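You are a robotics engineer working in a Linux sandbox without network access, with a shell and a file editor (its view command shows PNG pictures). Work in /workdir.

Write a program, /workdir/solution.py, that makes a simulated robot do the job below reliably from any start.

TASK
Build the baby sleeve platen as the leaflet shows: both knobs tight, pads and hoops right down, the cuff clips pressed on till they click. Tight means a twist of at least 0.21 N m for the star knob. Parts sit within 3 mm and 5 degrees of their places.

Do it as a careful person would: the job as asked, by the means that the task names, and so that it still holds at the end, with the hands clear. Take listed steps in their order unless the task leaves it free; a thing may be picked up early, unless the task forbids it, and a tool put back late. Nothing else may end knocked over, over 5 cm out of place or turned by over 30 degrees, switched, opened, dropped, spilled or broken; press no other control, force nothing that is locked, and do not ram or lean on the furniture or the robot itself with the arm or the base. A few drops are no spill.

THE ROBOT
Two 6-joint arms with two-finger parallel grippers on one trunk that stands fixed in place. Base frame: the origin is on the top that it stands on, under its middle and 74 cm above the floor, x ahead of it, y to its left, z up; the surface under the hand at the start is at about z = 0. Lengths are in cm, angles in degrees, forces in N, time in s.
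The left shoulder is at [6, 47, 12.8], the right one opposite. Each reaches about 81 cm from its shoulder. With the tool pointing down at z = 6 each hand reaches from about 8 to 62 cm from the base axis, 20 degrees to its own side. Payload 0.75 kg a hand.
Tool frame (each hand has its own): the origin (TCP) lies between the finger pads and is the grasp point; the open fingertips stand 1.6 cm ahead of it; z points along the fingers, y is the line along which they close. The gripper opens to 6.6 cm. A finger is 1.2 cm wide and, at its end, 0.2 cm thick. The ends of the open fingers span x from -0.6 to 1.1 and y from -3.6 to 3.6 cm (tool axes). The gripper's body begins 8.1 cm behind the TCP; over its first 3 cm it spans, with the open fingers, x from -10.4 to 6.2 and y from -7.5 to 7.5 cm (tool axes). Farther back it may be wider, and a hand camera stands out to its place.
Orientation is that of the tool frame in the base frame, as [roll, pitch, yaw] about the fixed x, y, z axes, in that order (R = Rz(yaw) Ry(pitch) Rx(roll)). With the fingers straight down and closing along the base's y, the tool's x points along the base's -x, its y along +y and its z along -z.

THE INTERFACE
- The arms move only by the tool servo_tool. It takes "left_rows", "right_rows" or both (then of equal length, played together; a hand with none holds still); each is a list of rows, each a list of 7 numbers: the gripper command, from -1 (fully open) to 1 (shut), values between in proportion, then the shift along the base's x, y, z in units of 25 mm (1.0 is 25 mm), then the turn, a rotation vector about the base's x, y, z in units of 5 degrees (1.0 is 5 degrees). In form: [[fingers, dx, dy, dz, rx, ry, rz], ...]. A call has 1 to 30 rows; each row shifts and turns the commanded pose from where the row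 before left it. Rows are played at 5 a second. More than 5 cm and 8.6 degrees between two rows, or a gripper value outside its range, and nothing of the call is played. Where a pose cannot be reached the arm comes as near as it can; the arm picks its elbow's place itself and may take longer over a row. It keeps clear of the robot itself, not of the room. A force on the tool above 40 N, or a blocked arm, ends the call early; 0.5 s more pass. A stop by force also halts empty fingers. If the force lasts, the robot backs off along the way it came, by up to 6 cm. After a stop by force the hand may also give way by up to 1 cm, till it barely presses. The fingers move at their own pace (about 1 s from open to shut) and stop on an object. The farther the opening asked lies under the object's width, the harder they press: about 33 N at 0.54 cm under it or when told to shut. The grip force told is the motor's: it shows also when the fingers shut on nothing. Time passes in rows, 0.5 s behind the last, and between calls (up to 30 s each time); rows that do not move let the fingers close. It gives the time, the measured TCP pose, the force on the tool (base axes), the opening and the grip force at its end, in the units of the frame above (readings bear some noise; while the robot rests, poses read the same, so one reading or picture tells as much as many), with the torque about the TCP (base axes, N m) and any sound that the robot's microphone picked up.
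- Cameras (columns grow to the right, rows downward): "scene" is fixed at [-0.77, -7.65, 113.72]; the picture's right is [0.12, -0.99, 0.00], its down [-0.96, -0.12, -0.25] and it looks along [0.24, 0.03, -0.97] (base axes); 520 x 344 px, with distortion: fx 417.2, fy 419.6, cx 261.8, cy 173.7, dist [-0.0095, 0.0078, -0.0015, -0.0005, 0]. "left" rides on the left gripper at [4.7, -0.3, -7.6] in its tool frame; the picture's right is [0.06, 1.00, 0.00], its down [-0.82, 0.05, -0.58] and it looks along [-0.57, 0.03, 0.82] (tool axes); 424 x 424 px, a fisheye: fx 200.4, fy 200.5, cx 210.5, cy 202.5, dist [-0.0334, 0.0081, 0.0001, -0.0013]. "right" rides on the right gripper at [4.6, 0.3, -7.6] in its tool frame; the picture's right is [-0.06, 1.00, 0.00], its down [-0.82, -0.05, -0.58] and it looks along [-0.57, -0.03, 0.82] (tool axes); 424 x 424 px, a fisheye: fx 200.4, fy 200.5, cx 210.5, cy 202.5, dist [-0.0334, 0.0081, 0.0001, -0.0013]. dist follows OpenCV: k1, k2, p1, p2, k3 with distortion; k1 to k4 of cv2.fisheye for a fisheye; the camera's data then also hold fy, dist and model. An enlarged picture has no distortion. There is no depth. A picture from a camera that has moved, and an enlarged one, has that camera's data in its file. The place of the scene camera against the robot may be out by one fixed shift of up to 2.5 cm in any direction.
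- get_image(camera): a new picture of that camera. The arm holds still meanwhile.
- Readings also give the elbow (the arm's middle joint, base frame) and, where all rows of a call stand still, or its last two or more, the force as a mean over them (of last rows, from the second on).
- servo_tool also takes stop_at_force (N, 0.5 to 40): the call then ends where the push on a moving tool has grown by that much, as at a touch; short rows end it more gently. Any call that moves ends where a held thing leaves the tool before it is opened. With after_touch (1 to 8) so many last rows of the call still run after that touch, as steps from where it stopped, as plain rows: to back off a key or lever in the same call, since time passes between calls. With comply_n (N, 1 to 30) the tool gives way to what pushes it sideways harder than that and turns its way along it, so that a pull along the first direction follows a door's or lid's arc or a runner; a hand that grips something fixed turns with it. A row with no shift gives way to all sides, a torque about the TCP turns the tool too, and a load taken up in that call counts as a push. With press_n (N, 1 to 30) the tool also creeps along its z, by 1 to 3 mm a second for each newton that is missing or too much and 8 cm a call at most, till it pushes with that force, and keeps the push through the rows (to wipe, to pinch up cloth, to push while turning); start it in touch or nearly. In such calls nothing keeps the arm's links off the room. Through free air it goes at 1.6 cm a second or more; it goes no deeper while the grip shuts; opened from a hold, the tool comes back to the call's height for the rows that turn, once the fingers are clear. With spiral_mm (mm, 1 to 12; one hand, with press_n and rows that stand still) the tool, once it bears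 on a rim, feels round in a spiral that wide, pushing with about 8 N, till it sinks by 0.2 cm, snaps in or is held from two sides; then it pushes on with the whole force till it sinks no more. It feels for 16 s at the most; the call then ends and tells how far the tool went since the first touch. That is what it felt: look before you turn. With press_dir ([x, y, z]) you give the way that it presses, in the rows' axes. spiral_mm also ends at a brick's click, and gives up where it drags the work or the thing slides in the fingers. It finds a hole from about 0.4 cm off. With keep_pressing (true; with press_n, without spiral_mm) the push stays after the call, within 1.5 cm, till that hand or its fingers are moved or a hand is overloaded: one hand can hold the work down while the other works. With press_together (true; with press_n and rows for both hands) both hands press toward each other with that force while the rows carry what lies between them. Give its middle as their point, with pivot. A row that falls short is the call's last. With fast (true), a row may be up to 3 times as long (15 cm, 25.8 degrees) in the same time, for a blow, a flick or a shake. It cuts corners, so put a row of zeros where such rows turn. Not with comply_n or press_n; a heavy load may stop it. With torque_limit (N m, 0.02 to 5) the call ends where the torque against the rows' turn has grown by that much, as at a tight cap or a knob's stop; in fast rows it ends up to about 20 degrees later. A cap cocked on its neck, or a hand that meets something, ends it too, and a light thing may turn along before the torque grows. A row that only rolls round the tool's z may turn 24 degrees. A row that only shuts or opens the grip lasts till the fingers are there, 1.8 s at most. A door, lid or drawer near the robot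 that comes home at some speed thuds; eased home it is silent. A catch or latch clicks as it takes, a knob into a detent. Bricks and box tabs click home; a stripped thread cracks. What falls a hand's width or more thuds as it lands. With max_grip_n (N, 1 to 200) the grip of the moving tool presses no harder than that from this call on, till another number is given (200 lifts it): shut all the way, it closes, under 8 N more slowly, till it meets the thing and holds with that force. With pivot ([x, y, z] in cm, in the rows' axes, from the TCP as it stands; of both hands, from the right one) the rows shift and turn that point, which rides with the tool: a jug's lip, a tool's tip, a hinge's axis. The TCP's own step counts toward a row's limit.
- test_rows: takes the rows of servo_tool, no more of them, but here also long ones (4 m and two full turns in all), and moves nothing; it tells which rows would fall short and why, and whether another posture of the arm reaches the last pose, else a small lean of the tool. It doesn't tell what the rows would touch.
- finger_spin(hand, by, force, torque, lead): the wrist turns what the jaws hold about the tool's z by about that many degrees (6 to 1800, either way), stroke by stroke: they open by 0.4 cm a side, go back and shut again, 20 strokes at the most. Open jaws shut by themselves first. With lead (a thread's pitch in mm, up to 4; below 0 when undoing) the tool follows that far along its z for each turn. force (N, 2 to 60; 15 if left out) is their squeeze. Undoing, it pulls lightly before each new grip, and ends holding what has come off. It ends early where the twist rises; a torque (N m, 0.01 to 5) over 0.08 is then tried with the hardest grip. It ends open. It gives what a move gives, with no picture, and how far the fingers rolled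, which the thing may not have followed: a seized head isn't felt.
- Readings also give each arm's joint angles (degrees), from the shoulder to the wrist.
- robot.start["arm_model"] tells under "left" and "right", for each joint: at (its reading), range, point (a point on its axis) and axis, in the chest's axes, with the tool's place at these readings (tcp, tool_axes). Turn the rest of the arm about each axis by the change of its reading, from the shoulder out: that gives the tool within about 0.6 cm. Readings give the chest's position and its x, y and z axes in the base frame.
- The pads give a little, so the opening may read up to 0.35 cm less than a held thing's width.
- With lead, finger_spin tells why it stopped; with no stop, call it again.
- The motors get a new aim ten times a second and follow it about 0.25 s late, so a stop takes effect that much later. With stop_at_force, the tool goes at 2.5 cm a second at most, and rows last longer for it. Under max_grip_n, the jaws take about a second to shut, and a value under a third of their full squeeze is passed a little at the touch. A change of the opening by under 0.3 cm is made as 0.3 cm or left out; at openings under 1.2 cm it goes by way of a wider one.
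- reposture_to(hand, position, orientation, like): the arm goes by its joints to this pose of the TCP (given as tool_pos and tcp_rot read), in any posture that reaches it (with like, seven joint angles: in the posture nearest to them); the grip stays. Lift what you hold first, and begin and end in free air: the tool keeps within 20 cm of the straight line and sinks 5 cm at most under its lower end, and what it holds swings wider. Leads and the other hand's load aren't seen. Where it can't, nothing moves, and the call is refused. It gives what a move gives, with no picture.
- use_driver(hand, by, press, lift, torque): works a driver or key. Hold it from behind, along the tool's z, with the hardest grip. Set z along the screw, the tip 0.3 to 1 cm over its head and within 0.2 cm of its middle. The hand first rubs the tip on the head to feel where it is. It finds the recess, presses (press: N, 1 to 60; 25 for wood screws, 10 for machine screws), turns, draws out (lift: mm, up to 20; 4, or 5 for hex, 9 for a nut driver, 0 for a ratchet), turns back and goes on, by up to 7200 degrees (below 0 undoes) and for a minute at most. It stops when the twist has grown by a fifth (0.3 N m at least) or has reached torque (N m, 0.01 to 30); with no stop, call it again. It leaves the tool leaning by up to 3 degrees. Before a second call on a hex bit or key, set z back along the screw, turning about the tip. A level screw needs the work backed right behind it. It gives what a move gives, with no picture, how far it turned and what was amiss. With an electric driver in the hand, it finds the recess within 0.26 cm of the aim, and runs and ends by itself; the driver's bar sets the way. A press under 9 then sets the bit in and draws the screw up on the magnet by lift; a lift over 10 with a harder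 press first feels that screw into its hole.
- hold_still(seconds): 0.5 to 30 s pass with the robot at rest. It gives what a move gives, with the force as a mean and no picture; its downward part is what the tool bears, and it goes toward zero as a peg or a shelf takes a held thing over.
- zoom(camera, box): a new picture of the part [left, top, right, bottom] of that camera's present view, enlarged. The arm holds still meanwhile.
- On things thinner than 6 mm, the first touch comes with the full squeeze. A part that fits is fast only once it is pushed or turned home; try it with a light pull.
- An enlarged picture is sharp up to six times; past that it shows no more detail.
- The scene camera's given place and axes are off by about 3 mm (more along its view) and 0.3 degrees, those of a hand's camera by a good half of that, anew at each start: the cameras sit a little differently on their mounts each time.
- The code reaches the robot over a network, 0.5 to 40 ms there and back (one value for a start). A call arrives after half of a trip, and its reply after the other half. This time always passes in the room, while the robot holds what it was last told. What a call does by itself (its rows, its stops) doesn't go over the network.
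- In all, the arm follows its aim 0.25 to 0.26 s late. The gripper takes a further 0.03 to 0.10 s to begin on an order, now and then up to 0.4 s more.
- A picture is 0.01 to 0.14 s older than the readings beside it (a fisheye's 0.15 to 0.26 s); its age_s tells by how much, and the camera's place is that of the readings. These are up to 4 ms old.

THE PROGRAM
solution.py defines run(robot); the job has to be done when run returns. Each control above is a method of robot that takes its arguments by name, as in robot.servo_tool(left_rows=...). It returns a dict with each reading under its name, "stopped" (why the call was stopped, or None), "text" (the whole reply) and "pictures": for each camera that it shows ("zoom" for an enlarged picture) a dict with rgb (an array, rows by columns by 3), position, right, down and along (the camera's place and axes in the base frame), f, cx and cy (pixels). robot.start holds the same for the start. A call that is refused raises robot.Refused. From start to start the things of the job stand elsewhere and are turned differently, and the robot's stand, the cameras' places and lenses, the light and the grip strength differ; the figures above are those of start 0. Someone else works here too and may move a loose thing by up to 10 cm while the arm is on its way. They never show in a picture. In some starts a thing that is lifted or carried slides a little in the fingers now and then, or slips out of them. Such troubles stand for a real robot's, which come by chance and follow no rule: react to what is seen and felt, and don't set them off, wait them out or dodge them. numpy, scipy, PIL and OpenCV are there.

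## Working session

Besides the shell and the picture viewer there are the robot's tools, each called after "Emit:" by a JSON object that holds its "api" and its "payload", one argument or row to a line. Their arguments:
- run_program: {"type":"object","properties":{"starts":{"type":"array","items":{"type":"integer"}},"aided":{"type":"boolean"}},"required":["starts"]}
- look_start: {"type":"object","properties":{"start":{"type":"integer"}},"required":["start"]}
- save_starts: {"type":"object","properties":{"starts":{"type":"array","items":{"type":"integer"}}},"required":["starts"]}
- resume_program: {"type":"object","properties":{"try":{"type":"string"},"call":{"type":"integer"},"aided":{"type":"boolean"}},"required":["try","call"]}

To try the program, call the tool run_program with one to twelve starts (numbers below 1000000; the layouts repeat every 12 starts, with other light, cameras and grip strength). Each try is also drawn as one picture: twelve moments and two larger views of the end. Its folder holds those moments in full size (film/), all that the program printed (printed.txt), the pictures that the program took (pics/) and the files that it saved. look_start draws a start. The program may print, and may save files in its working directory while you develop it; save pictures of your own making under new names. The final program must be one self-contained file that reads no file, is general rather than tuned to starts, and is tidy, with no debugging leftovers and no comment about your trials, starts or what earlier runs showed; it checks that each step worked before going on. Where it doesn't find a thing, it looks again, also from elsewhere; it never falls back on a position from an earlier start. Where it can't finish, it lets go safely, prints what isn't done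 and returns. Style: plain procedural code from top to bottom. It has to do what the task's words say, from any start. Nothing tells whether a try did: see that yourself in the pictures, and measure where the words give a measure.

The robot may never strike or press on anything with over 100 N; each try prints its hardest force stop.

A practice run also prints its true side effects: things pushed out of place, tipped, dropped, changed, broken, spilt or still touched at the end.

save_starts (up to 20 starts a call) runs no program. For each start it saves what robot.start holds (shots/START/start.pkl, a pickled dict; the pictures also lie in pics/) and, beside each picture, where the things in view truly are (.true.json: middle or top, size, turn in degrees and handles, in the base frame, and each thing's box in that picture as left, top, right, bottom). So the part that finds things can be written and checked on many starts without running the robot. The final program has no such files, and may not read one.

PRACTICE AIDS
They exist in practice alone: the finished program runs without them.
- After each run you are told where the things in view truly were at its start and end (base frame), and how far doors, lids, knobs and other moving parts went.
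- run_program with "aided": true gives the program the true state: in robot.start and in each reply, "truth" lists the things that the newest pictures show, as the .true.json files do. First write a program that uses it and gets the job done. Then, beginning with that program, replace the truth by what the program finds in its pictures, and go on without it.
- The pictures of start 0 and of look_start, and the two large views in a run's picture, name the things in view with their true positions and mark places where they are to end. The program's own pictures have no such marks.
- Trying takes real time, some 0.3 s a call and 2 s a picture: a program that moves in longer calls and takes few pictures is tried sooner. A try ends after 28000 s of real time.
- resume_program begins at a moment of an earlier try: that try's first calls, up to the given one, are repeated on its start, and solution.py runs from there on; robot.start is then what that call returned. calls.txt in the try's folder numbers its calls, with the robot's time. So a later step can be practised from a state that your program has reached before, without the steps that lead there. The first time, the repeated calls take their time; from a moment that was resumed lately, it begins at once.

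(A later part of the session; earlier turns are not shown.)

```bash
cd /workdir; cat src/30_arm.py src/40_world.py
```

```text
# ---------------------------------------------------------------- arm kinematics
# Joints here are: swing, shoulder, elbow, forearm roll, wrist bend, tool roll.

HANDS = ('left', 'right')
SLACK = np.array([0.25, 0.55, 0.3, 0, 0, 0])     # half the play that friction gives a joint
INWARD, OUTWARD = 75.6, 50.0                              # how far an arm may swing
TOOL_AXES = np.array([[0.0, 0, 1], [0, 1, 0], [-1, 0, 0]])

now = {}        # the newest readings
arms = {}       # for each hand: its dimensions, commanded joints, grip and load


class Trouble(Exception):
    """A step did not work; the caller may look again and retry."""


def set_up_arm(hand):
    model = now['arm_model'][hand]
    points = np.array(model['point'] + [model['tcp']]) + now['chest position']
    upper = points[3] - points[1]
    outward = np.cross(model['axis'][1], UP)
    side = np.sign(points[1, 1])
    limits = np.array(model['range'])[[0, 1, 3, 4, 5, 6]] + [4.0, -4.0]
    limits[0] = sorted([-INWARD * side, OUTWARD * side])
    limits[2, 0], limits[3], limits[4, 0] = 25, [-80, 80], 8
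    arms[hand] = dict(shoulder=points[1], upper=size(upper), fore=size(points[5] - points[3]),
                      tool=size(points[7] - points[5]), side=side, limits=limits, grip=-1.0, load=None,
                      bend=np.degrees(np.arctan2(upper @ outward, upper[2])) - model['at'][1])
    arms[hand].update({'aim': joints(hand), 'calibrated': False, 'fingers found': False, 'lens': now['pictures'][hand],
                       'camera': inv(read_pose(hand)) @ camera_pose(now['pictures'][hand])})


def about(axis, degrees):
    """Rotation matrices about the x, y or z axis (0, 1, 2) for an array of angles."""
    a = np.radians(degrees)
    i, j = (axis + 1) % 3, (axis + 2) % 3
    R = np.zeros(np.shape(a) + (3, 3))
    R[..., axis, axis] = 1
    R[..., i, i] = R[..., j, j] = np.cos(a)
    R[..., j, i], R[..., i, j] = np.sin(a), -np.sin(a)
    return R


def links(hand, q):
    """Elbow, wrist and tool pose at the joints q (or at an array of them)."""
    arm, q = arms[hand], np.asarray(q, float)
    swing = about(2, q[..., 0])
    elbow = arm['shoulder'] + arm['upper'] * (swing @ about(1, q[..., 1] + arm['bend']))[..., 2]
    fore = swing @ about(1, q[..., 1] + q[..., 2] - 90)
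    wrist = elbow + arm['fore'] * fore[..., 0]
    T = np.zeros(q.shape[:-1] + (4, 4))
    T[..., :3, :3] = fore @ about(0, q[..., 3]) @ about(1, q[..., 4]) @ about(0, q[..., 5]) @ TOOL_AXES
    T[..., :3, 3] = wrist + arm['tool'] * T[..., :3, 2]
    T[..., 3, 3] = 1
    return elbow, wrist, T


def forward(hand, q):
    return links(hand, q)[2]


def backward(hand, T):
    """Joints for a tool pose (or an array of them); out of reach, the elbow comes out straight."""
    arm = arms[hand]
    wrist = T[..., :3, 3] - arm['tool'] * T[..., :3, 2] - arm['shoulder']
    swing = np.degrees(np.arctan2(wrist[..., 1], wrist[..., 0]))
    out, far = np.hypot(wrist[..., 0], wrist[..., 1]), np.linalg.norm(wrist, axis=-1)
    cosine = (far ** 2 - arm['upper'] ** 2 - arm['fore'] ** 2) / (2 * arm['upper'] * arm['fore'])
    fold = np.arccos(np.clip(cosine, -1, 1))
    lead = np.arctan2(arm['fore'] * np.sin(fold), arm['upper'] + arm['fore'] * np.cos(fold))
    shoulder = np.degrees(np.arctan2(out, wrist[..., 2]) - lead) - arm['bend']
    elbow = np.degrees(fold) + arm['bend']
    fore = about(2, swing) @ about(1, shoulder + elbow - 90)
    W = np.swapaxes(fore, -1, -2) @ T[..., :3, :3] @ TOOL_AXES.T
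    hand_joints = np.degrees([np.arctan2(W[..., 1, 0], -W[..., 2, 0]), np.arccos(np.clip(W[..., 0, 0], -1, 1)),
                              np.arctan2(W[..., 0, 1], W[..., 0, 2])])
    return np.stack([swing, shoulder, elbow, *hand_joints], -1)


def leeway(hand, q):
    """Degrees left to the nearest joint limit; negative beyond one or out of reach."""
    limits = arms[hand]['limits']
    return np.minimum(q - limits[:, 0], limits[:, 1] - q).min(-1)


def read_pose(hand):
    roll, pitch, yaw = now[hand + '_tcp_rot']
    return pose(*now[hand + '_tool_pos'], yaw, pitch, roll)


def joints(hand):
    return backward(hand, read_pose(hand))


# ---------------------------------------------------------------- where the arms truly are
# Each arm's errors: its shift against the scene camera (3), the offsets of its joints (6)
# and their sag (4).  A Kalman filter learns them from what the hand cameras see.

DOUBT = np.array([0.3, 0.3, 0.4, 1.2, 1.5, 1.5, 2.0, 2.0, 2.0, 0.5, 0.5, 0.5, 0.5])
DRIFT = np.array([0.02, 0.02, 0.02, 0.04, 0.06, 0.06, 0.1, 0.1, 0.1, 0, 0, 0, 0])
belief = {}


def forget_errors():
    shared = np.diag(np.r_[1.5, 1.5, np.zeros(len(DOUBT) - 2)] ** 2)
    belief.update(errors=np.zeros((2, len(DOUBT))),
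                  doubt=np.kron(np.eye(2), np.diag(DOUBT ** 2)) + np.kron(np.ones((2, 2)), shared))


def joint_errors(hand, q, errors):
    elbow, wrist, T = links(hand, q)
    swing = about(2, q[..., 0])
    out, across, tool = swing[..., 0], swing[..., 1], T[..., :3, 2]
    loads = [np.sum((wrist - arms[hand]['shoulder']) * out, -1) / 15 - 2.7, np.sum((wrist - elbow) * out, -1) / 8 - 3,
             np.sum(tool * across, -1) * 2, np.sum(tool * out, -1) * 2]
    total = np.zeros_like(q) + errors[3:9]
    total[..., 1:5] += np.stack(loads, -1) * errors[9:]
    return total


def where(hand, q, change=0.0):
    """True elbow, wrist and tool pose when the joints read q."""
    errors = belief['errors'][HANDS.index(hand)] + change
    elbow, wrist, T = links(hand, q + joint_errors(hand, q, errors))
    T[..., :3, 3] += errors[:3]
    return elbow + errors[:3], wrist + errors[:3], T


def tool(hand):
    return where(hand, joints(hand))[2]


def solve(hand, T):
    """What the joints must read for the tool to be truly at T."""
    errors = belief['errors'][HANDS.index(hand)]
    true = backward(hand, pose(*-errors[:3]) @ T)
    return true - joint_errors(hand, true - joint_errors(hand, true, errors), errors)


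def learn(hand, seen, known, noise):
    """Update the errors from a body seen at one pose and known to be at another.  Tells whether that was credible."""
    q, index, n = joints(hand), HANDS.index(hand), len(DOUBT)
    in_tool = inv(tool(hand)) @ seen
    slope = np.zeros((6, 2, n))
    slope[:, index] = np.array([gap(seen, where(hand, q, e)[2] @ in_tool) for e in 0.01 * np.eye(n)]).T / 0.01
    slope = slope.reshape(6, -1)
    doubt = belief['doubt'] + np.diag(np.kron(np.eye(2)[index], DRIFT ** 2))
    miss, weight = gap(seen, known), np.linalg.inv(slope @ doubt @ slope.T + noise)
    print('    surprise', round(miss @ weight @ miss, 1))  # dev
    if miss @ weight @ miss > 36:
        belief['doubt'] = doubt + np.diag(np.kron(np.eye(2)[index], (3 * DRIFT) ** 2))
        return False
    gain = doubt @ slope.T @ weight
    belief.update(errors=belief['errors'] + (gain @ miss).reshape(2, n), doubt=doubt - gain @ slope @ doubt)
    return True


# ---------------------------------------------------------------- moving

def play(robot, hand, path, rest=1, **options):
    """Command the joints along the path, then rest so many rows.  Tells why it stopped."""
    arm = arms[hand]
    poses = forward(hand, np.vstack([arm['aim'], *path]))
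    rows = [[arm['grip'], *(gap(a, b) / [2.5, 2.5, 2.5, 5, 5, 5]).tolist()] for a, b in zip(poses, poses[1:])]
    rows += [[arm['grip']] + [0.0] * 6] * rest
    for first in range(0, len(rows), 30):
        now.update(robot.servo_tool(**{hand + '_rows': rows[first:first + 30]}, **options))
        if now['stopped']:
            arm['aim'] = joints(hand)
            return now['stopped']
    if len(path):
        arm['aim'] = np.array(path[-1])
    return None


def paced(hand, waypoints, stride):
    """Joint steps through the waypoints that move the tool by at most stride cm, eased at both ends."""
    dense = np.vstack([waypoints[0]] + [np.linspace(a, b, 13)[1:] for a, b in zip(waypoints, waypoints[1:])])
    poses = forward(hand, dense)
    steps = np.array([gap(a, b) for a, b in zip(poses, poses[1:])])
    effort = np.maximum(np.linalg.norm(steps[:, :3], axis=1) / stride, np.linalg.norm(steps[:, 3:], axis=1) / 7.5)
    done = np.r_[0, np.cumsum(effort + 1e-9)]
    n = int(np.ceil(done[-1] + (1.5 if done[-1] > 0.5 else 0)))
    speed = np.minimum(np.minimum(np.arange(n) + 1, n - np.arange(n)) / 2.5, 1)
    marks = np.cumsum(speed) / speed.sum() * done[-1]
    return np.stack([np.interp(marks, done, joint) for joint in dense.T], 1)


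def push(hand):
    return now[hand + '_wrist_force'][2]


def drive(robot, hand, waypoints, stride=4.0, touch=np.inf, **options):
    """Take the joints through the waypoints, with the play taken up in the way they go.

    While the upward force stays under touch, what is left between command and reading
    is friction and sag, and is noted so."""
    arm, start = arms[hand], joints(hand)
    aims = [arm['aim']]
    for a, b in zip([start, *waypoints], waypoints):
        lag = np.sign(b - a) * SLACK * (np.abs(b - a) > 0.05)
        aims.append(b + lag)
    stopped = play(robot, hand, paced(hand, aims, stride), **options)
    if push(hand) < touch and not stopped:
        q = joints(hand)
        went = np.abs(q - start) > 0.12
        noted = q + np.where(went, lag, arm['aim'] - q).clip(-SLACK, SLACK)
        trust = np.where((SLACK > 0) | (np.abs(q - start).max() > 3), 1.0, 0.5)
        arm['aim'] = arm['aim'] + trust * (noted - arm['aim'])
    return stopped


def shift(robot, hand, T, stride=2.0, **options):
    """Take the tool to T in a straight line."""
    start = tool(hand)
    step = gap(start, T)
    n = int(max(size(step[:3]) / 2.5, size(step[3:]) / 15)) + 1
    path = solve(hand, np.array([moved(start, step * (k + 1) / n) for k in range(n)]))
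    if leeway(hand, path).min() < -3:
        raise Trouble('out of reach')
    return drive(robot, hand, list(path), stride, **options)


def trimmed(hand, T, point):
    """Joints that put a point riding with the tool in its place, without the two stickiest joints moving."""
    q, used = solve(hand, T), [1, 3, 4, 5]
    q[[0, 2]] = joints(hand)[[0, 2]]
    for _ in range(2):
        poses = where(hand, q + np.vstack([np.zeros(6), 0.01 * np.eye(6)[used]]))[2]
        miss = np.array([np.r_[apply(T, point) - apply(S, point), gap(S, T)[5]] for S in poses])
        q[used] += np.linalg.lstsq((miss[0] - miss[1:]).T / 0.01, miss[0], rcond=0.02)[0]
    return q


def steer(robot, hand, T, point=(0, 0, 0), within=0.07):
    """Take the tool to T in free air, and correct it till the point is within so many cm, sideways."""
    goal = solve(hand, T)
    for _ in range(3):
        if np.abs(joints(hand) - goal)[[0, 2]].max() > 0.3:
            shift(robot, hand, T, rest=0)
    for _ in range(3):
        miss = apply(T, point) - apply(tool(hand), point)
        if size(miss * [1, 1, 0.5]) > within or abs(gap(tool(hand), T)[5]) > 0.4:
            drive(robot, hand, [trimmed(hand, T, point)], rest=0)
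    print('    steered', (apply(tool(hand), point) - apply(T, point)).round(2), gap(T, tool(hand))[3:].round(1))  # dev


def set_fingers(robot, hand, opening):
    arms[hand]['grip'] = float(np.clip(1 - 2 * opening / OPEN, -1, 1))
    play(robot, hand, [], rest=2)
    return now[hand + '_grip_width']


# ---------------------------------------------------------------- the room
# A part is a dict: its kind, its pose (None while it is lost), and once it is built in,
# its seat, which is its pose on the base.

parts = []
NO_SOLIDS = np.zeros((0, 6, 4))
ROOM = 15.5         # how far the arms may go sideways beyond their shoulders


def the(kind):
    return next(part for part in parts if part['kind'] == kind)


def carried(part):
    return any(arms[hand]['load'] is part for hand in HANDS)


def resting(*but):
    """The parts whose places are known and that are not in a hand."""
    return [part for part in parts if part['pose'] is not None and not carried(part) and all(part is not p for p in but)]


def solids_of(some, T=np.eye(4)):
    return np.concatenate([NO_SOLIDS, *[placed(SHAPES[part['kind']]['solids'], T @ part['pose']) for part in some]])


def beam(a, b, half):
    along = unit(b - a)
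    across = unit(np.cross(along, [0.01, 0.02, 1]))
    T = pose(*a)
    T[:3, :3] = np.c_[along, across, np.cross(along, across)]
    return placed(block(-half, size(b - a) + half, -half, half, -half, half), T)


def octagon(centre, radius, height):
    side = 0.42 * radius
    return [placed(block(-radius, radius, -side, side, -2, height), pose(*centre, 0, yaw)) for yaw in (0, 45, 90, 135)]


def trunk_solids():
    """The pole with its head, and the two plinths that the arms turn on."""
    origin = pose(*belief['errors'][:, :2].mean(0))
    solids = [block(-3.8, 3.8, -3.8, 3.8, 0, 7), beam(np.array([0, 0, 5.0]), np.array([-19, 0, 56.0]), 2.5),
              block(-24, -6, -9, 9, 55, 77), *octagon((0, 0), 5, 1)]
    for hand in HANDS:
        solids += octagon(arms[hand]['shoulder'][:2], 10.5, 2) + octagon(arms[hand]['shoulder'][:2], 7, 17)
    return placed(np.array(solids), origin)


def arm_solids(hand, q):
    """Upper arm, forearm, and the gripper with its fingers."""
    elbow, wrist, T = where(hand, q)
    return np.array([beam(arms[hand]['shoulder'] + [0, 0, 4], elbow, 4.5), beam(elbow, wrist, 4.0),
                     placed(block(-12.5, 6.5, -4, 4, -20, -7), T), placed(block(-3, 3, -8, 8, -12, -4), T),
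                     placed(block(-2, 2.5, -5.5, 5.5, -4, 2), T)])


def other(hand):
    return HANDS[1 - HANDS.index(hand)]


def obstacles(hand, *but):
    return np.concatenate([solids_of(resting(*but)), trunk_solids(), arm_solids(other(hand), joints(other(hand)))])


@functools.lru_cache(maxsize=200)
def gripper_balls(opening):
    """Balls that cover the gripper, as rows of place (tool frame) and radius."""
    balls = []
    for side, back in itertools.product((1, -1), (0, 0.8, 1.7, 2.7, 4, 5.5, 7.2)):
        for outer in (1, -1) if back else (1,):
            ends = [finger_corner(side, across, outer, back, opening) for across in (1, -1)]
            balls += [[*point, 0.06 * back] for point in np.linspace(*ends, 3 if back > 1 else 2)]
    for box in ((-2.5, 2.5, -7.5, 7.5, -11, -7.6), (5.9, 5.9, -1.2, 1.2, -9.6, -7.4), (-10.7, -5, -2.5, 2.5, -10.3, -10.3),
                (-12.2, -12.2, -2.5, 2.5, -13.4, -13.4), (-8.7, 3, -2.5, 2.5, -16, -16)):
        balls += [[*point, 0.6] for point in lattice(box, 5.1)]
    return np.array(balls)


def clearance(hand, q, solids, balls, table=True):
    """For each row of joints, how far the balls on the tool and the arm stay from the solids and the room's limits."""
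    elbow, wrist, T = where(hand, q)
    on_tool = np.einsum('nij,pj->npi', T[:, :3, :3], balls[:, :3]) + T[:, None, :3, 3]
    on_arm = np.stack([elbow + share * (wrist - elbow) for share in np.linspace(0, 1, 5)], 1)
    points, radii = np.concatenate([on_tool, on_arm], 1), np.r_[balls[:, 3], np.full(5, 4.5)]
    room = distances(points, solids)
    if table:
        room = np.minimum(room, points[..., 2])
    shoulder = abs(arms[hand]['shoulder'][1])
    room = np.minimum(room, shoulder + ROOM - np.abs(points[..., 1] - belief['errors'][HANDS.index(hand), 1]))
    return (room - radii).min(1)


def tool_balls(hand):
    """The gripper as it is now, with what it holds."""
    balls, load = gripper_balls(round(now[hand + '_grip_width'], 1)), arms[hand]['load']
    if load is None:
        return balls
    hull = apply(load['grip'], SHAPES[load['kind']]['hull'])
    return np.vstack([balls, np.c_[hull, np.zeros(len(hull))]])


# ---------------------------------------------------------------- routes

TUCKED = np.array([0, -20.0, 100, 0, 100, 0])
STANCES = (TUCKED, np.array([0, -5.0, 75, 0, 110, 0]), np.array([0, -5.0, 105, 0, 80, 0]))


def detours(hand, a, b):
    """Ways from the joints a to the joints b, as lists of waypoints."""
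    def lifted(q, height):
        return solve(hand, raised(where(hand, q)[2], height))

    def drawn_in(q, stance, roll):
        return np.r_[q[0], stance[1:5], roll[5]]
    yield [b]
    for height in (4, 9, 16):
        yield [lifted(a, height), b]
        yield [lifted(b, height), b]
        yield [lifted(a, height), lifted(b, height), b]
    for stance, height in itertools.product(STANCES, (0, 8)):
        for first, second in ((a, b), (a, a), (b, b)):
            yield [lifted(a, height), drawn_in(a, stance, first), drawn_in(b, stance, second), lifted(b, height), b]


def travel(robot, hand, goal):
    """Take the arm to these joints, clear of everything that is known."""
    start, solids, balls = joints(hand), obstacles(hand), tool_balls(hand)
    wanted = min(2.5, clearance(hand, np.array([start, goal]), solids, balls).min() - 0.3)
    best, most = None, -np.inf
    for way in detours(hand, start, goal):
        if leeway(hand, np.array(way)).min() < min(0, leeway(hand, np.array([start, goal])).min()) - 0.5:
            continue
        room = clearance(hand, paced(hand, [start, *way], 2.5), solids, balls).min()
        if room > most:
            best, most = way, room
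        if room >= wanted:
            break
    print('  travel', hand, goal.round(), 'ways', best and len(best), 'room', round(most, 1), round(wanted, 1))  # dev
    if most < min(0.5, wanted):
        raise Trouble('no clear way')
    stopped = drive(robot, hand, best)
    if stopped:
        raise Trouble(stopped)


def park(robot, hand):
    if np.abs(joints(hand) - TUCKED).max() > 8:
        travel(robot, hand, TUCKED)
```

```bash
cd /workdir; cat src/50_look.py
```

```text
# ---------------------------------------------------------------- looking with a hand's camera

gains = {}                              # white balance of each camera
TILE = 120                              # side of an enlarged part of a hand's picture
SLIPS = ((0, 0, 0), (0, 0, 8), (0, 0, -8), (1, 0, 0), (-1, 0, 0), (0, 0.6, 0), (0, 0, 18), (0, 0, -18))     # x, z, pitch
FLAT = spread(1, 1, 0.25, 0.8, 0.8, 10)  # how a part on the table may differ from a first guess


def take(robot, camera, box=None):
    if box is None:
        now.update(robot.get_image(camera=camera))
    else:
        now.update(robot.zoom(camera=camera, box=[int(round(edge)) for edge in box]))
    pic = now['pictures'][camera if box is None else 'zoom']
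    if camera not in gains and table_colour(pic['rgb']) is not None:
        gains[camera] = white_gains(pic['rgb'])
    return balanced(pic, gains.get(camera, 1.0))


def camera_pose(pic):
    T = pose(*pic['position'])
    T[:3, :3] = Rotation.from_matrix(np.c_[pic['right'], pic['down'], pic['along']]).as_matrix()
    return T


def stamp(hand, pics, T):
    """Give a hand's pictures the place that its camera has with the tool at T, and the robot's solids."""
    fingers = np.array([finger_solid(side, now[hand + '_grip_width']) for side in (1, -1)])
    solids = np.concatenate([placed(fingers, T, 0.06), trunk_solids(), arm_solids(other(hand), joints(other(hand)))])
    right, down, along, position = (T @ arms[hand]['camera'])[:3].T
    for pic in pics:
        pic.update(right=right, down=down, along=along, position=position, robot=solids)


def photograph(robot, hand, points=()):
    """The hand's picture, and enlarged ones round these points."""
    pics, centres = [take(robot, hand)], []
    stamp(hand, pics, tool(hand))
    middle_pixel = np.array([pics[0]['cx'], pics[0]['cy']])
    for point in points:
        out = project(pics[0], np.array(point)) - middle_pixel
        centre = middle_pixel + out * min(1, 140 / size(out))
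        if size(out) < 200 and all(np.abs(centre - c).max() > 0.35 * TILE for c in centres):
            centres.append(centre)
            pics.append(take(robot, hand, [*centre - TILE / 2, *centre + TILE / 2]))
    stamp(hand, pics, tool(hand))
    return pics


def find_fingers(robot, hand):
    """Correct the camera's place on the gripper by where it sees the open fingers."""
    set_fingers(robot, hand, OPEN)
    T = tool(hand)
    pics = photograph(robot, hand, apply(T, [(0.4, 3.5, 1), (0.4, -3.5, 1)]))
    for pic in pics:
        pic['robot'] = NO_SOLIDS
    seen, _, share, count = fit_pose(pics, [('fingers', pose())], T, spread(0.2, 0.2, 0.25, 0.01, 0.01, 0.01, axes=T),
                                     NO_SOLIDS, (0.7, 0.4, 0.2, 0.1, 0.06))
    print('  fingers', hand, (inv(T) @ seen)[:3, 3].round(2), round(share, 2), count)  # dev
    if share > 0.6:
        arms[hand]['camera'] = inv(seen) @ T @ arms[hand]['camera']
    return share > 0.6


def load_solids(hand, T):
    load = arms[hand]['load']
    return NO_SOLIDS if load is None else placed(SHAPES[load['kind']]['solids'], T @ load['grip'], 0.12)


def orient(hand, pics, guess=np.eye(4)):
    """Learn the arm's errors from the known parts in its picture.

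    Gives what is left over: the motion that takes known poses to where the pictures show them."""
    T = tool(hand)
    origin = pose(*apply(T, (0, 0, 3))[:2])
    near = [part for part in resting() if part['kind'] != 'leaflet' and size(part['pose'][:2, 3] - origin[:2, 3]) < 22 + T[2, 3] / 2]
    group = [(part['kind'], inv(origin) @ part['pose']) for part in near]
    blockers = np.concatenate([load_solids(hand, T), solids_of([p for p in resting() if p['kind'] == 'leaflet'])])
    reaches = (0.7, 0.35, 0.15) if arms[hand]['calibrated'] else (1.2, 0.6, 0.3, 0.15)
    seen, doubt, share, count = fit_pose(pics[:1], group, guess @ origin, spread(0.7, 0.7, 0.7, 2, 2, 2), blockers, reaches)
    print('  orient', hand, gap(seen, origin).round(2), round(share, 2), count, 'sd', np.sqrt(np.diag(doubt)).round(2))  # dev
    record('orient', hand, pics, [(group, seen)], q=joints(hand), seen=inv(T) @ seen, origin=origin, doubt=doubt, share=share)  # dev
    if share < 0.4 or count < 40 or not learn(hand, seen, origin, 2 * doubt + spread(0.12, 0.12, 0.1, 0.3, 0.3, 0.35)):
        return None
    stamp(hand, pics, tool(hand))
    return tool(hand) @ inv(T) @ seen @ inv(origin)


def look(robot, hand, points=()):
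    """Pictures from where the hand is, and the motion that takes known poses to where they show them."""
    pics = photograph(robot, hand, points)
    left_over = orient(hand, pics)
    return pics, np.eye(4) if left_over is None else left_over


def measure(hand, view, part):
    """Where a loose part is in the view, or None if it is not about where it was."""
    pics, left_over = view
    kind, blockers = part['kind'], np.concatenate([solids_of(resting(part), left_over), load_solids(hand, tool(hand))])
    expected = left_over @ part['pose']
    starts = variants(kind, expected) if kind == 'knob' else [expected]
    T, _, share, count = max((fit_pose(pics, [(kind, pose())], S, FLAT, blockers, (0.9, 0.5, 0.25, 0.12, 0.07)) for S in starts),
                             key=lambda fit: fit[2])
    print('  measure', kind, gap(expected, T).round(2), round(share, 2), count)  # dev
    record('measure', hand, pics, [([(kind, pose())], T)], blockers)  # dev
    if share < 0.55 or count < 25:
        return None
    T = min(alike(kind, T), key=lambda S: size(gap(S, expected)[3:]))
    part['pose'] = laid(kind, inv(left_over) @ T)
    return T


def measure_load(hand, pics):
    """Note how the part lies between the fingers.  Tells whether it could be made out.

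    It is taken to lie about as it was gripped, unless a slipped pose suits the pictures better."""
    load, T = arms[hand]['load'], tool(hand)
    squashed = np.diag([1, (now[hand + '_grip_width'] + 0.11) / 3 if load['kind'] == 'pad' else 1, 1, 1])
    shapes = [(load['kind'], load['gripped'] @ squashed)]
    best = fit_pose(pics, shapes, T, spread(0.1, 0.06, 0.1, 1, 1, 1, axes=T), NO_SOLIDS, (0.15, 0.08, 0.05))
    slipped = False
    for k, (x, z, pitch) in enumerate(SLIPS):
        if best[2] > (0.75 if k else 0.9):
            break
        fit = fit_pose(pics, shapes, T @ pose(x, 0, z, pitch=pitch), spread(0.4, 0.1, 0.4, 1.5, 5, 1.5, axes=T), NO_SOLIDS,
                       (0.6, 0.3, 0.15, 0.08, 0.05))
        if fit[2] > best[2] + 0.04:
            best, slipped = fit, True
    seen, doubt, share, count = best
    print('  load', load['kind'], gap(np.eye(4), inv(T) @ seen).round(2), round(share, 2), count, slipped * 'SLIPPED')  # dev
    record('load', hand, pics, [(shapes, seen)], tool=T)  # dev
    if share < 0.45 or count < 25:
        return False
    load['grip'] = inv(T) @ seen @ load['gripped']
    if slipped:
        load['gripped'] = load['grip']
    return True


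def find_again(hand, view, part, radius=14):
    """Search the view for a part that is not where it was.  It counts as lost if it isn't there."""
    pics, left_over = view
    centre = apply(part['pose'], middle(part['kind']))[:2]
    found = find(pics, part['kind'], centre - radius, centre + radius, solids_of(resting(part), left_over), 1, FLAT)
    part['pose'] = laid(part['kind'], inv(left_over) @ found[0]) if found else None


def vantage(hand, target, height, yaws):
    """Clear joints from which the hand's camera looks at the target, with the tool at the first yaw that does."""
    poses = np.array([pose(*target[:2], height, yaw) @ pose(back, pitch=pitch, roll=180)
                      for yaw in yaws for back, pitch in ((6, 0), (6, 20), (0, 0), (12, 20), (0, -20))])
    q = solve(hand, poses)
    good = (leeway(hand, q) > 3) & (clearance(hand, q, obstacles(hand), tool_balls(hand)) > 4)
    return q[good.argmax()] if good.any() else None


def calibrate(robot, hand):
    """Learn an arm's errors from looks at the base and the parts round it, with the tool turned different ways."""
    base, side, looks = the('base'), arms[hand]['side'], 0
    for turned, out, height in ((0, 0, 20), (90, 0, 14), (-90, 8, 14), (0, 22, 14)):
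        yaws = side * (60 + turned + np.array([0, 25, -25, 50, -50]))
        q = vantage(hand, base['pose'][:3, 3] + [2, side * out, 0], height, yaws)
        if q is None:
            continue
        travel(robot, hand, q)
        pics, guess = photograph(robot, hand), np.eye(4)
        if looks < 2:
            centre = base['pose'][:2, 3]
            found = find(pics, 'base', centre - 16, centre + 16, NO_SOLIDS, 1, spread(2, 2, 2, 5, 5, 10))
            guess = found[0] @ inv(base['pose']) if found else guess
        looks += orient(hand, pics, guess) is not None
    if looks < 2:
        raise Trouble("the %s hand's camera can't make out the base" % hand)
    arms[hand]['calibrated'] = True


# ---------------------------------------------------------------- searching the table

TABLE = np.array([[-12, -62], [68, 62]])
SCENE_TILE = np.array([150, 100])
scene = dict(lift=None)         # the error of the scene camera's height, once it is known


def missing():
    return [part for part in parts if part['pose'] is None]


def find_missing(pics, left_over=np.eye(4), low=TABLE[0], high=TABLE[1]):
    for kind in dict.fromkeys(part['kind'] for part in missing()):
        lost = [part for part in missing() if part['kind'] == kind]
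        bounds = (np.maximum(low, (35, -35)), np.minimum(high, (68, 35))) if kind == 'leaflet' else (low, high)
        if (bounds[1] - bounds[0]).min() > 10:
            for part, T in zip(lost, find(pics, kind, *bounds, solids_of(resting(), left_over), len(lost), FLAT)):
                part['pose'] = laid(kind, inv(left_over) @ T)


def scene_pictures(robot):
    """The scene camera's picture, and enlarged ones that cover the table."""
    pics = [take(robot, 'scene')]
    pixels = project(pics[0], lattice((*TABLE[:, 0], *TABLE[:, 1], 0, 0), 6))
    low, high = np.maximum(pixels.min(0), 0), np.minimum(pixels.max(0), pics[0]['rgb'].shape[1::-1])
    counts = np.ceil((high - low - 10) / (SCENE_TILE - 10)).astype(int)
    for corner in itertools.product(*map(np.linspace, low, high - SCENE_TILE, counts)):
        if ((pixels > corner) & (pixels < corner + SCENE_TILE)).all(1).sum() > 3:
            pics.append(take(robot, 'scene', [*corner, *corner + SCENE_TILE]))
    solids = np.concatenate([trunk_solids(), *[arm_solids(hand, joints(hand)) for hand in HANDS]])
    for pic in pics:
        pic['robot'] = solids
    if scene['lift'] is None:
        found = find(pics, 'base', *TABLE, NO_SOLIDS, 1, spread(1, 1, 1.5, 0.3, 0.3, 10))
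        scene['lift'] = found[0][2, 3] if found else None
    for pic in pics:
        pic['position'] = pic['position'] - [0, 0, scene['lift'] or 0]
    return pics


def stand_aside(robot, eye, spots, wanted):
    """Put each arm where it hides least of the wanted spots from the eye.  Tells which stay hidden."""
    covered = np.zeros(len(spots), bool)
    for hand in HANDS:
        q = np.array([stance + [arms[hand]['side'] * swing, 0, 0, 0, 0, 0] for stance in STANCES[:2] for swing in (0, 15, -30, -60)])
        q = q[clearance(hand, q, obstacles(hand), tool_balls(hand)) > 1]
        shadows = [hidden(eye, spots, arm_solids(hand, stance)) for stance in q]
        best = np.argmin([wanted[mask].sum() for mask in shadows])
        travel(robot, hand, q[best])
        covered |= shadows[best]
    return covered


def search(robot):
    """Find the missing parts: with the scene camera, the arms standing in different ways; then with the hands."""
    spots = lattice((0, 58, -52, 52, 0, 0), 4)
    wanted = np.ones(len(spots))
    for _ in range(3):
        if not missing():
            return
        covered = stand_aside(robot, scene['eye'], spots, wanted)
        wanted[~covered] *= 0.1
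        pics = scene_pictures(robot)
        if scene['lift'] is not None:
            find_missing(pics)
        record('scene', 'scene', pics[:1], [([(p['kind'], p['pose']) for p in resting()], pose())])  # dev
    for hand, (x, y) in itertools.product(HANDS, ((18, 22), (40, 35), (38, 8), (18, 2), (24, 45))):
        if not missing() or the('base')['pose'] is None:
            return
        make_ready(robot, hand)
        target = np.array([x, y * arms[hand]['side']])
        q = vantage(hand, target, 22, (0, 45, -45, 90, -90, 135, -135))
        if q is not None:
            travel(robot, hand, q)
            find_missing(*look(robot, hand), target - 25, target + 25)


def make_ready(robot, hand):
    """Give this hand the table, and see that its errors are known."""
    park(robot, other(hand))
    for _ in range(2):
        if not arms[hand]['fingers found']:
            arms[hand]['fingers found'] = find_fingers(robot, hand)
        if not arms[hand]['calibrated']:
            calibrate(robot, hand)
```

```bash
cd /workdir; cat src/60_plan.py
```

```text
# ---------------------------------------------------------------- holds and seats

FINGERTIP = (0.36, 0, TIP)      # the middle between the fingertips, in the tool frame


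def hold(width, point, yaw, pitch, cost=0.0, gape=2.0, lead=0.36, builds=True):
    """A way to take a part that is so wide: the tool's pose on it, with the fingertips' middle at the point.

    builds tells whether the part can be built in from this hold."""
    return dict(pose=pose(*point, yaw, pitch, 180) @ pose(-lead, 0, -TIP), width=width,
                gape=min(width + gape, OPEN), cost=cost, builds=builds)


def across(width, tip, places, ends=()):
    """Holds across a long part, with the fingertips so high: at places along it, and near its ends to move it."""
    return [hold(width, (x, 0, tip + 0.5 * np.sin(np.radians(abs(pitch)))), yaw, pitch, 0.7 * k + (pitch / 17) ** 2,
                 1.6, builds=x in places and abs(pitch) <= 30)
            for k, x in enumerate(places + ends) for yaw in (0, 180) for pitch in (0, 15, -15, 30, -30, 42, -42)]


def clip_holds():
    """By the ends of the tab when it stands; by the ends of the body at any slant."""
    holds = [hold(2.46, (0, 0, 1.8), yaw, pitch, abs(pitch) / 8) for yaw in (0, 180) for pitch in (0, 15, -15)]
    for yaw, pitch in itertools.product((0, 180), (45, -45, 52, -52, 38, -38, 90, -90, 70, -70, 110, -110, 0, 20, -20)):
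        tip = apply(pose(0, 0, 0.8, yaw, pitch), (0, 0, -0.3))
        holds.append(hold(5.2, tip, yaw, pitch, 1.0, builds=False))
    return holds


HOLDS = dict(riser=across(2.8, 1.0, (2.0, -1.0), (6.0, -6.0)), bed=across(4.0, 0.6, (-1.0, -4.0), (2.0, -8.0)),
             bar=across(2.4, 0.25, (0.0,), (4.0, -4.0)), pad=across(3.0, 0.3, (0.0,), (4.5, -4.5)),
             hoop=across(5.8, 0.3, (0.0,), (4.5, -4.5)), clip=clip_holds(),
             knob=[hold(2.8, (0, 0, 1.0), yaw, pitch, (pitch / 20) ** 2, lead=0, builds=pitch == 0)
                   for yaw in range(0, 360, 72) for pitch in (0, 20, -20, 40, -40)])


def rakes(kind, top, sides):
    """Ways to draw a part along with the open fingertips behind it: straight, or round its far corner.

    Each side is the middle of an edge and the heading into the part.  A rake has the
    tool's poses when it touches the part, at several slants, and the line of its pull."""
    ways, low = [], max(top - 1.1, 0.35)
    for (x, y, inward), along in itertools.product(sides, (0, 3.2, -3.2)):
        side = pose(x, y, 0, inward)
        hull = apply(inv(side), SHAPES[kind]['hull'])
        pivot = apply(side, (hull[:, 0].max(), hull[:, 1].min() if along > 0 else hull[:, 1].max(), 0))
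        touches = [side @ pose(-(top - low) * np.tan(np.radians(slant + 14)), along, low, pitch=slant)
                   @ pose(yaw=flip, roll=180) @ pose(0.13 if flip else -0.86, 0, -TIP)
                   for slant in (0, 15, 30, 42, 48) for flip in (0, 180)]
        ways.append(dict(touches=np.array(touches), direction=side[:3, 0], pivot=pivot,
                         radius=apply(inv(side), pivot)[1] - along if along else np.inf))
    return ways


def raked(way, length):
    """A part's motion, in its own frame, when the fingers draw it so far."""
    if way['radius'] == np.inf:
        return pose(*way['direction'] * length)
    return pose(*way['pivot'], np.degrees(length / way['radius'])) @ pose(*-way['pivot'])


def long_sides(x, half):
    return [(x, -half, 90), (x, half, -90)]


RUN_UP = 0.8            # how far behind a part the fingers come down
RAKES = {kind: rakes(kind, top, sides) for kind, top, sides in (
    ('base', PLATE, long_sides(0, 7.5) + [(-10.75, 0, 0), (10.75, 0, 180)]), ('riser', RISER, long_sides(0, 1.4)),
    ('bed', RIM, long_sides(-2.5, 2.0)), ('bar', BAR, long_sides(0, 1.2)), ('pad', 0.9, long_sides(0, 1.5)),
    ('hoop', 1.3, long_sides(0, 2.9)), ('knob', 0, []), ('clip', 0, []))}


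def seat_rule(seats, on, entry, keys, stages, slack=0.35):
    """Where a kind goes (poses on the base) and what guides it there.

    It meets its guides entry cm above its seat, at the keys (x, y on the part).  It is
    lowered to each of the stages (heights) in turn, and may then be slack cm too high."""
    return dict(seats=seats, on=on, entry=entry, keys=np.c_[keys, np.zeros(len(keys))], stages=stages, slack=slack)


BED_X, DECK = STUD_X - BED_HOLE, PLATE + RISER
RULES = dict(
    riser=seat_rule([pose(STUD_X - 8, y, PLATE) for y in ROWS], 'base', STUD_TOP - PLATE, [(8, 0), (1.7, 0)], (4.6, 3.2, 0)),
    bed=seat_rule([pose(BED_X, y, DECK) for y in ROWS], 'base', STUD_TOP - DECK, [(BED_HOLE, 0), (5.3, 0)], (1.6, 0)),
    bar=seat_rule([pose(STUD_X, 0, DECK + BED, 90)], 'base', STUD_TOP - DECK - BED, [(ROW_Y, 0), (-ROW_Y, 0)], (1.2, 0)),
    knob=seat_rule([pose(STUD_X, y, DECK + BED + BAR) for y in ROWS], 'base', STUD_TOP - DECK - BED - BAR, [(0, 0)], (0.7,)),
    pad=seat_rule([pose(BED_X + POCKET_X, y, DECK + 1.0) for y in ROWS], 'bed', RIM - 1.0, [(6, 0), (-6, 0)], (0.2,)),
    hoop=seat_rule([pose(BED_X + POCKET_X, y, DECK + BED) for y in ROWS], 'bed', RIM - BED + 0.3, [(7, 0), (-7, 0)], (0,)),
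    clip=seat_rule([pose(BED_X + PEG_X, y, DECK + BED) for y in ROWS], 'bed', RIM - BED, [(0, 1.8), (0, -1.8)], (0.4,)))
ORDER = list(RULES)
OVER = 8.0              # height of the hand over its work when it travels


def loose(kind):
    return [part for part in resting() if part['kind'] == kind and part['seat'] is None]


def built(kind):
    return [part for part in parts if part['kind'] == kind and part['seat'] is not None]


def free_seats(kind):
    return [seat for seat in RULES[kind]['seats'] if all(size(gap(seat, part['seat'])[:3]) > 2 for part in built(kind))]


def support_of(kind, seat, among=parts):
    supports = [part for part in among if part['kind'] == RULES[kind]['on'] and (part['kind'] == 'base' or part['seat'] is not None)]
    return min(supports, key=lambda part: 0 if part['seat'] is None else abs(part['seat'][1, 3] - seat[1, 3]))


def platen(site, steps):
    """The platen as it will stand at the site when so many kinds of part are built in."""
    return [dict(kind='base', pose=site, seat=None)] + [dict(kind=kind, pose=site @ seat, seat=seat)
                                                        for kind in ORDER[:steps] for seat in RULES[kind]['seats']]


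# ---------------------------------------------------------------- planning

setbacks = {}           # how often each hand has failed with each hold of each kind


def pose_costs(hand, poses, opening, solids, touched=NO_SOLIDS):
    """How awkward each tool pose is, with the way down to it; infinite where it can't be taken.

    Only the fingertips may come near the table and the touched solids."""
    q, over = solve(hand, poses), solve(hand, pose(z=OVER) @ poses)
    free = np.minimum(leeway(hand, q), leeway(hand, over))
    good = (free > 1.0) & (poses[:, 2, 2] < -0.55)
    costs = np.full(len(poses), np.inf)
    if good.any():
        balls = gripper_balls(opening)
        room = np.min([clearance(hand, q[good], solids, balls, table=False), clearance(hand, over[good], solids, balls) - 1,
                       clearance(hand, q[good], touched, balls[balls[:, 3] > 0.2])], 0)
        stretch = np.linalg.norm(poses[good, :3, 3] - arms[hand]['shoulder'], axis=1)
        costs[good] = np.where(room > 0.2, 3 * ramp(room, 1.5, 0) + 4 * ramp(free[good], 8, 0) ** 2 + stretch / 25, np.inf)
    return costs


def hold_costs(kind, poses, solids, touched=NO_SOLIDS, building=False):
    """Costs of holding a part at each of the poses: an array by pose, hand and hold."""
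    poses = np.reshape(poses, (-1, 4, 4))
    costs = np.full((len(poses), 2, len(HOLDS[kind])), np.inf)
    for (i, hand), (k, way) in itertools.product(enumerate(HANDS), enumerate(HOLDS[kind])):
        if len(poses) and (way['builds'] or not building):
            costs[:, i, k] = (pose_costs(hand, poses @ way['pose'], way['gape'], solids, touched)
                              + way['cost'] * (1 if building else 0.3) + setbacks.get((kind, hand, k), 0))
    return costs


def fixed_solids(*but):
    return np.concatenate([solids_of(resting(*but)), trunk_solids()])


def seat_costs(part, seat, site):
    """Costs of building a part in at a seat: an array by the seat's equal poses, hand and hold."""
    kind = part['kind']
    standing = platen(site, ORDER.index(kind))
    support = support_of(kind, seat, standing)
    others = [other_part for other_part in standing if other_part is not support] + built(kind)
    solids = np.concatenate([solids_of(others), solids_of([the('leaflet')] if the('leaflet')['pose'] is not None else []), trunk_solids()])
    return hold_costs(kind, alike(kind, raised(site @ seat, RULES[kind]['stages'][-1])), solids, solids_of([support]), building=True)


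def hulls_at(kind, poses):
    return np.einsum('...hi,pi->...ph', poses[..., :3, :3], SHAPES[kind]['hull']) + poses[..., None, :3, 3]


def footprint(site):
    """The room over the table that the finished platen takes, and that the base passes on its way there."""
    return np.array([placed(block(-16.5, 10.75, -7.7, 7.7, -1, 8), site), placed(block(-10.75, 10.75, -7.5, 7.5, -1, 8), the('base')['pose'])])


def free_places(part, site):
    """A spread of poses at which a part can be put down, away from other parts and the platen's site."""
    kind, shape = part['kind'], SHAPES[part['kind']]
    solids = np.concatenate([fixed_solids(part), placed(footprint(site), pose(), 1.5)])
    spots = lattice((15, 51, -48, 48, 0, 0), 3)
    turns = np.array([pose(yaw=yaw) @ rest @ pose(*-middle(kind) * (1, 1, 0))
                      for rest in shape['rests'] for yaw in range(0, 360 // shape['symmetry'] * len(shape['rests']), 30)])
    poses = np.array([pose(*spot) for spot in spots])[:, None] @ turns
    room = np.array([distances(hull, solids).min(-1) for hull in hulls_at(kind, poses)])
    liking = room.clip(max=5) - np.abs(spots[:, :1] - 32) / 30
    chosen = []
    for x, y in itertools.product((21, 33, 45), range(-42, 43, 12)):
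        near = np.nonzero((np.abs(spots[:, :2] - (x, y)) <= 6).all(1))[0]
        chosen += [poses[near[s], t] for t, s in enumerate(liking[near].argmax(0)) if room[near[s], t] > 1.2]
    return np.reshape(chosen, (-1, 4, 4))


def cheapest(plans):
    return min(plans, key=lambda plan: plan['cost'], default=dict(cost=np.inf))


def best_carry(part, total, targets, final):
    """The cheapest of the carries, whose costs are given by target, hand and hold."""
    k, i, j = np.unravel_index(total.argmin(), total.shape)
    return dict(cost=total.min(), part=part, hand=HANDS[i], hold=j, target=targets[k], final=final)


def plan_direct(part, seat, site):
    """The carry that takes a part straight to a seat."""
    total = hold_costs(part['kind'], part['pose'], fixed_solids(part))[0] + seat_costs(part, seat, site)
    return best_carry(part, total, alike(part['kind'], seat), True)


def plan_staged(part, site, taking):
    """The carry to a place on the table from which the part gets to a seat best; taking are the holds' first costs."""
    kind, places = part['kind'], free_places(part, site)
    if not len(places) or taking.min() == np.inf:
        return dict(cost=np.inf)
    there = hold_costs(kind, places, np.concatenate([fixed_solids(part), solids_of(platen(site, ORDER.index(kind) + 1))]))
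    onward = np.min([seat_costs(part, seat, site).min(0) for seat in free_seats(kind)], 0)
    for _ in range(3):
        from_place = np.minimum((there + onward).min((1, 2)) + 8, 100)
        by_place = there + from_place[:, None, None]
        onward = np.minimum(onward, by_place.min(0))
    return best_carry(part, taking + by_place, places, False)


def plan_rake(part, judge, solids):
    """The best way to draw a part along the table past the solids; judge gives the costs of an array of its poses."""
    kind, T, lengths, plans = part['kind'], part['pose'], np.array([1.5, 2.5, 3.5, 4.5, 6, 7.5, 9, 11, 13]), []
    for way, hand in itertools.product(RAKES[kind], HANDS):
        starts = T @ pose(*-RUN_UP * way['direction']) @ way['touches']
        first = pose_costs(hand, starts, OPEN, solids, solids_of([part])) + 4 * (1 + starts[:, 2, 2]) + setbacks.get((kind, hand, 'rake'), 0)
        if first.min() == np.inf:
            continue
        ends = np.array([T @ raked(way, length) for length in lengths])
        room = distances(hulls_at(kind, ends), solids).min(-1)
        clear = np.minimum.accumulate(room) > min(0.6, distances(hulls_at(kind, T), solids).min() - 0.4)
        last = pose_costs(hand, (ends[:, None] @ way['touches']).reshape(-1, 4, 4), OPEN, solids).reshape(len(ends), -1)
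        outcome = np.where(clear, judge(ends) + 2 * ramp(room, 2.5, 0.5) + lengths / 6, np.inf)
        total = first + 0.3 * np.maximum.accumulate(last) + outcome[:, None] + (way['radius'] != np.inf)
        k, j = np.unravel_index(total.argmin(), total.shape)
        plans.append(dict(cost=total.min(), part=part, hand=hand, hold='rake', rake=way, touch=way['touches'][j],
                          length=lengths[k], target=ends[k]))
    return cheapest(plans)


def plan_fetch(part, site):
    """A move that gets a loose part out of the way, or to where it can be built in from."""
    kind, solids = part['kind'], fixed_solids(part)
    plan = plan_staged(part, site, hold_costs(kind, part['pose'], solids)[0])
    if plan['cost'] < np.inf:
        return plan

    def judge(poses):
        gain = poses[:, 0, 3] - part['pose'][0, 3]
        return np.minimum(hold_costs(kind, poses, solids).min((1, 2)), np.where(gain > 1, 40 - gain, np.inf))
    return plan_rake(part, judge, solids)


def site_costs(sites):
    """For each of an array of poses of the base, the cost of the seat that is hardest to reach."""
    costs = []
    for kind in ORDER:
        for seat in RULES[kind]['seats']:
            goals = sites[:, None] @ np.array(alike(kind, seat))
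            costs.append(hold_costs(kind, goals, trunk_solids(), building=True).reshape(len(sites), -1).min(1))
    return np.max(costs, 0)


def plan_site():
    """The move that the base needs for all its seats to be within reach, or None."""
    base = the('base')
    present = site_costs(base['pose'][None])[0]
    print('  site', round(present, 1))  # dev
    if present < 7.5:
        return None

    def judge(sites):
        gain = sites[:, 0, 3] - base['pose'][0, 3]
        return np.minimum(2 * site_costs(sites), np.where(gain > 1, 60 - gain, np.inf))
    plan = plan_rake(base, judge, trunk_solids())
    return plan if plan['cost'] < 2 * present + 5 else None


def in_the_way(part, site):
    """Whether a loose part lies where the platen will be, or would be hard to take beside it."""
    kind, base = part['kind'], the('base')
    room = distances(hulls_at(kind, part['pose']), footprint(site)).min()
    if room > 8:
        return False
    solids = np.concatenate([fixed_solids(part, base), solids_of([dict(base, pose=site)])])
    alone, beside = (hold_costs(kind, part['pose'], np.concatenate([solids, more])).min()
                     for more in (NO_SOLIDS, solids_of(platen(site, ORDER.index(kind) + 1))))
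    return beside > alone + 4 or (room < 0.8 and (kind != 'riser' or site is not base['pose']))


def out_of_reach(part):
    return hold_costs(part['kind'], part['pose'], fixed_solids(part)).min() == np.inf


def preparations():
    """Moves to make while the base is bare: clear its site, draw it there, and fetch what can't be gripped."""
    siting = plan_site()
    site = the('base')['pose'] if siting is None else siting['target']
    everything = [part for kind in ORDER for part in loose(kind)]
    yield from (plan_fetch(part, site) for part in everything if in_the_way(part, site))
    if siting:
        yield siting
    yield from (plan_fetch(part, site) for part in everything if out_of_reach(part))


def plan_move(kind):
    """The next move, when it is the turn of this kind."""
    site = the('base')['pose']
    for plan in () if built('riser') else preparations():
        if plan['cost'] < np.inf:
            return plan
    plans = [plan_direct(part, seat, site) for part in loose(kind) for seat in free_seats(kind)]
    costs = np.minimum([plan['cost'] for plan in plans], 50)
    print('  plan', kind, costs.round(1))  # dev
    if costs.min() < 50:
        return plans[np.argmin(costs + 0.9 * costs[::-1] * (len(costs) == 4))]
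    return cheapest(plan_fetch(part, site) for part in loose(kind))
```

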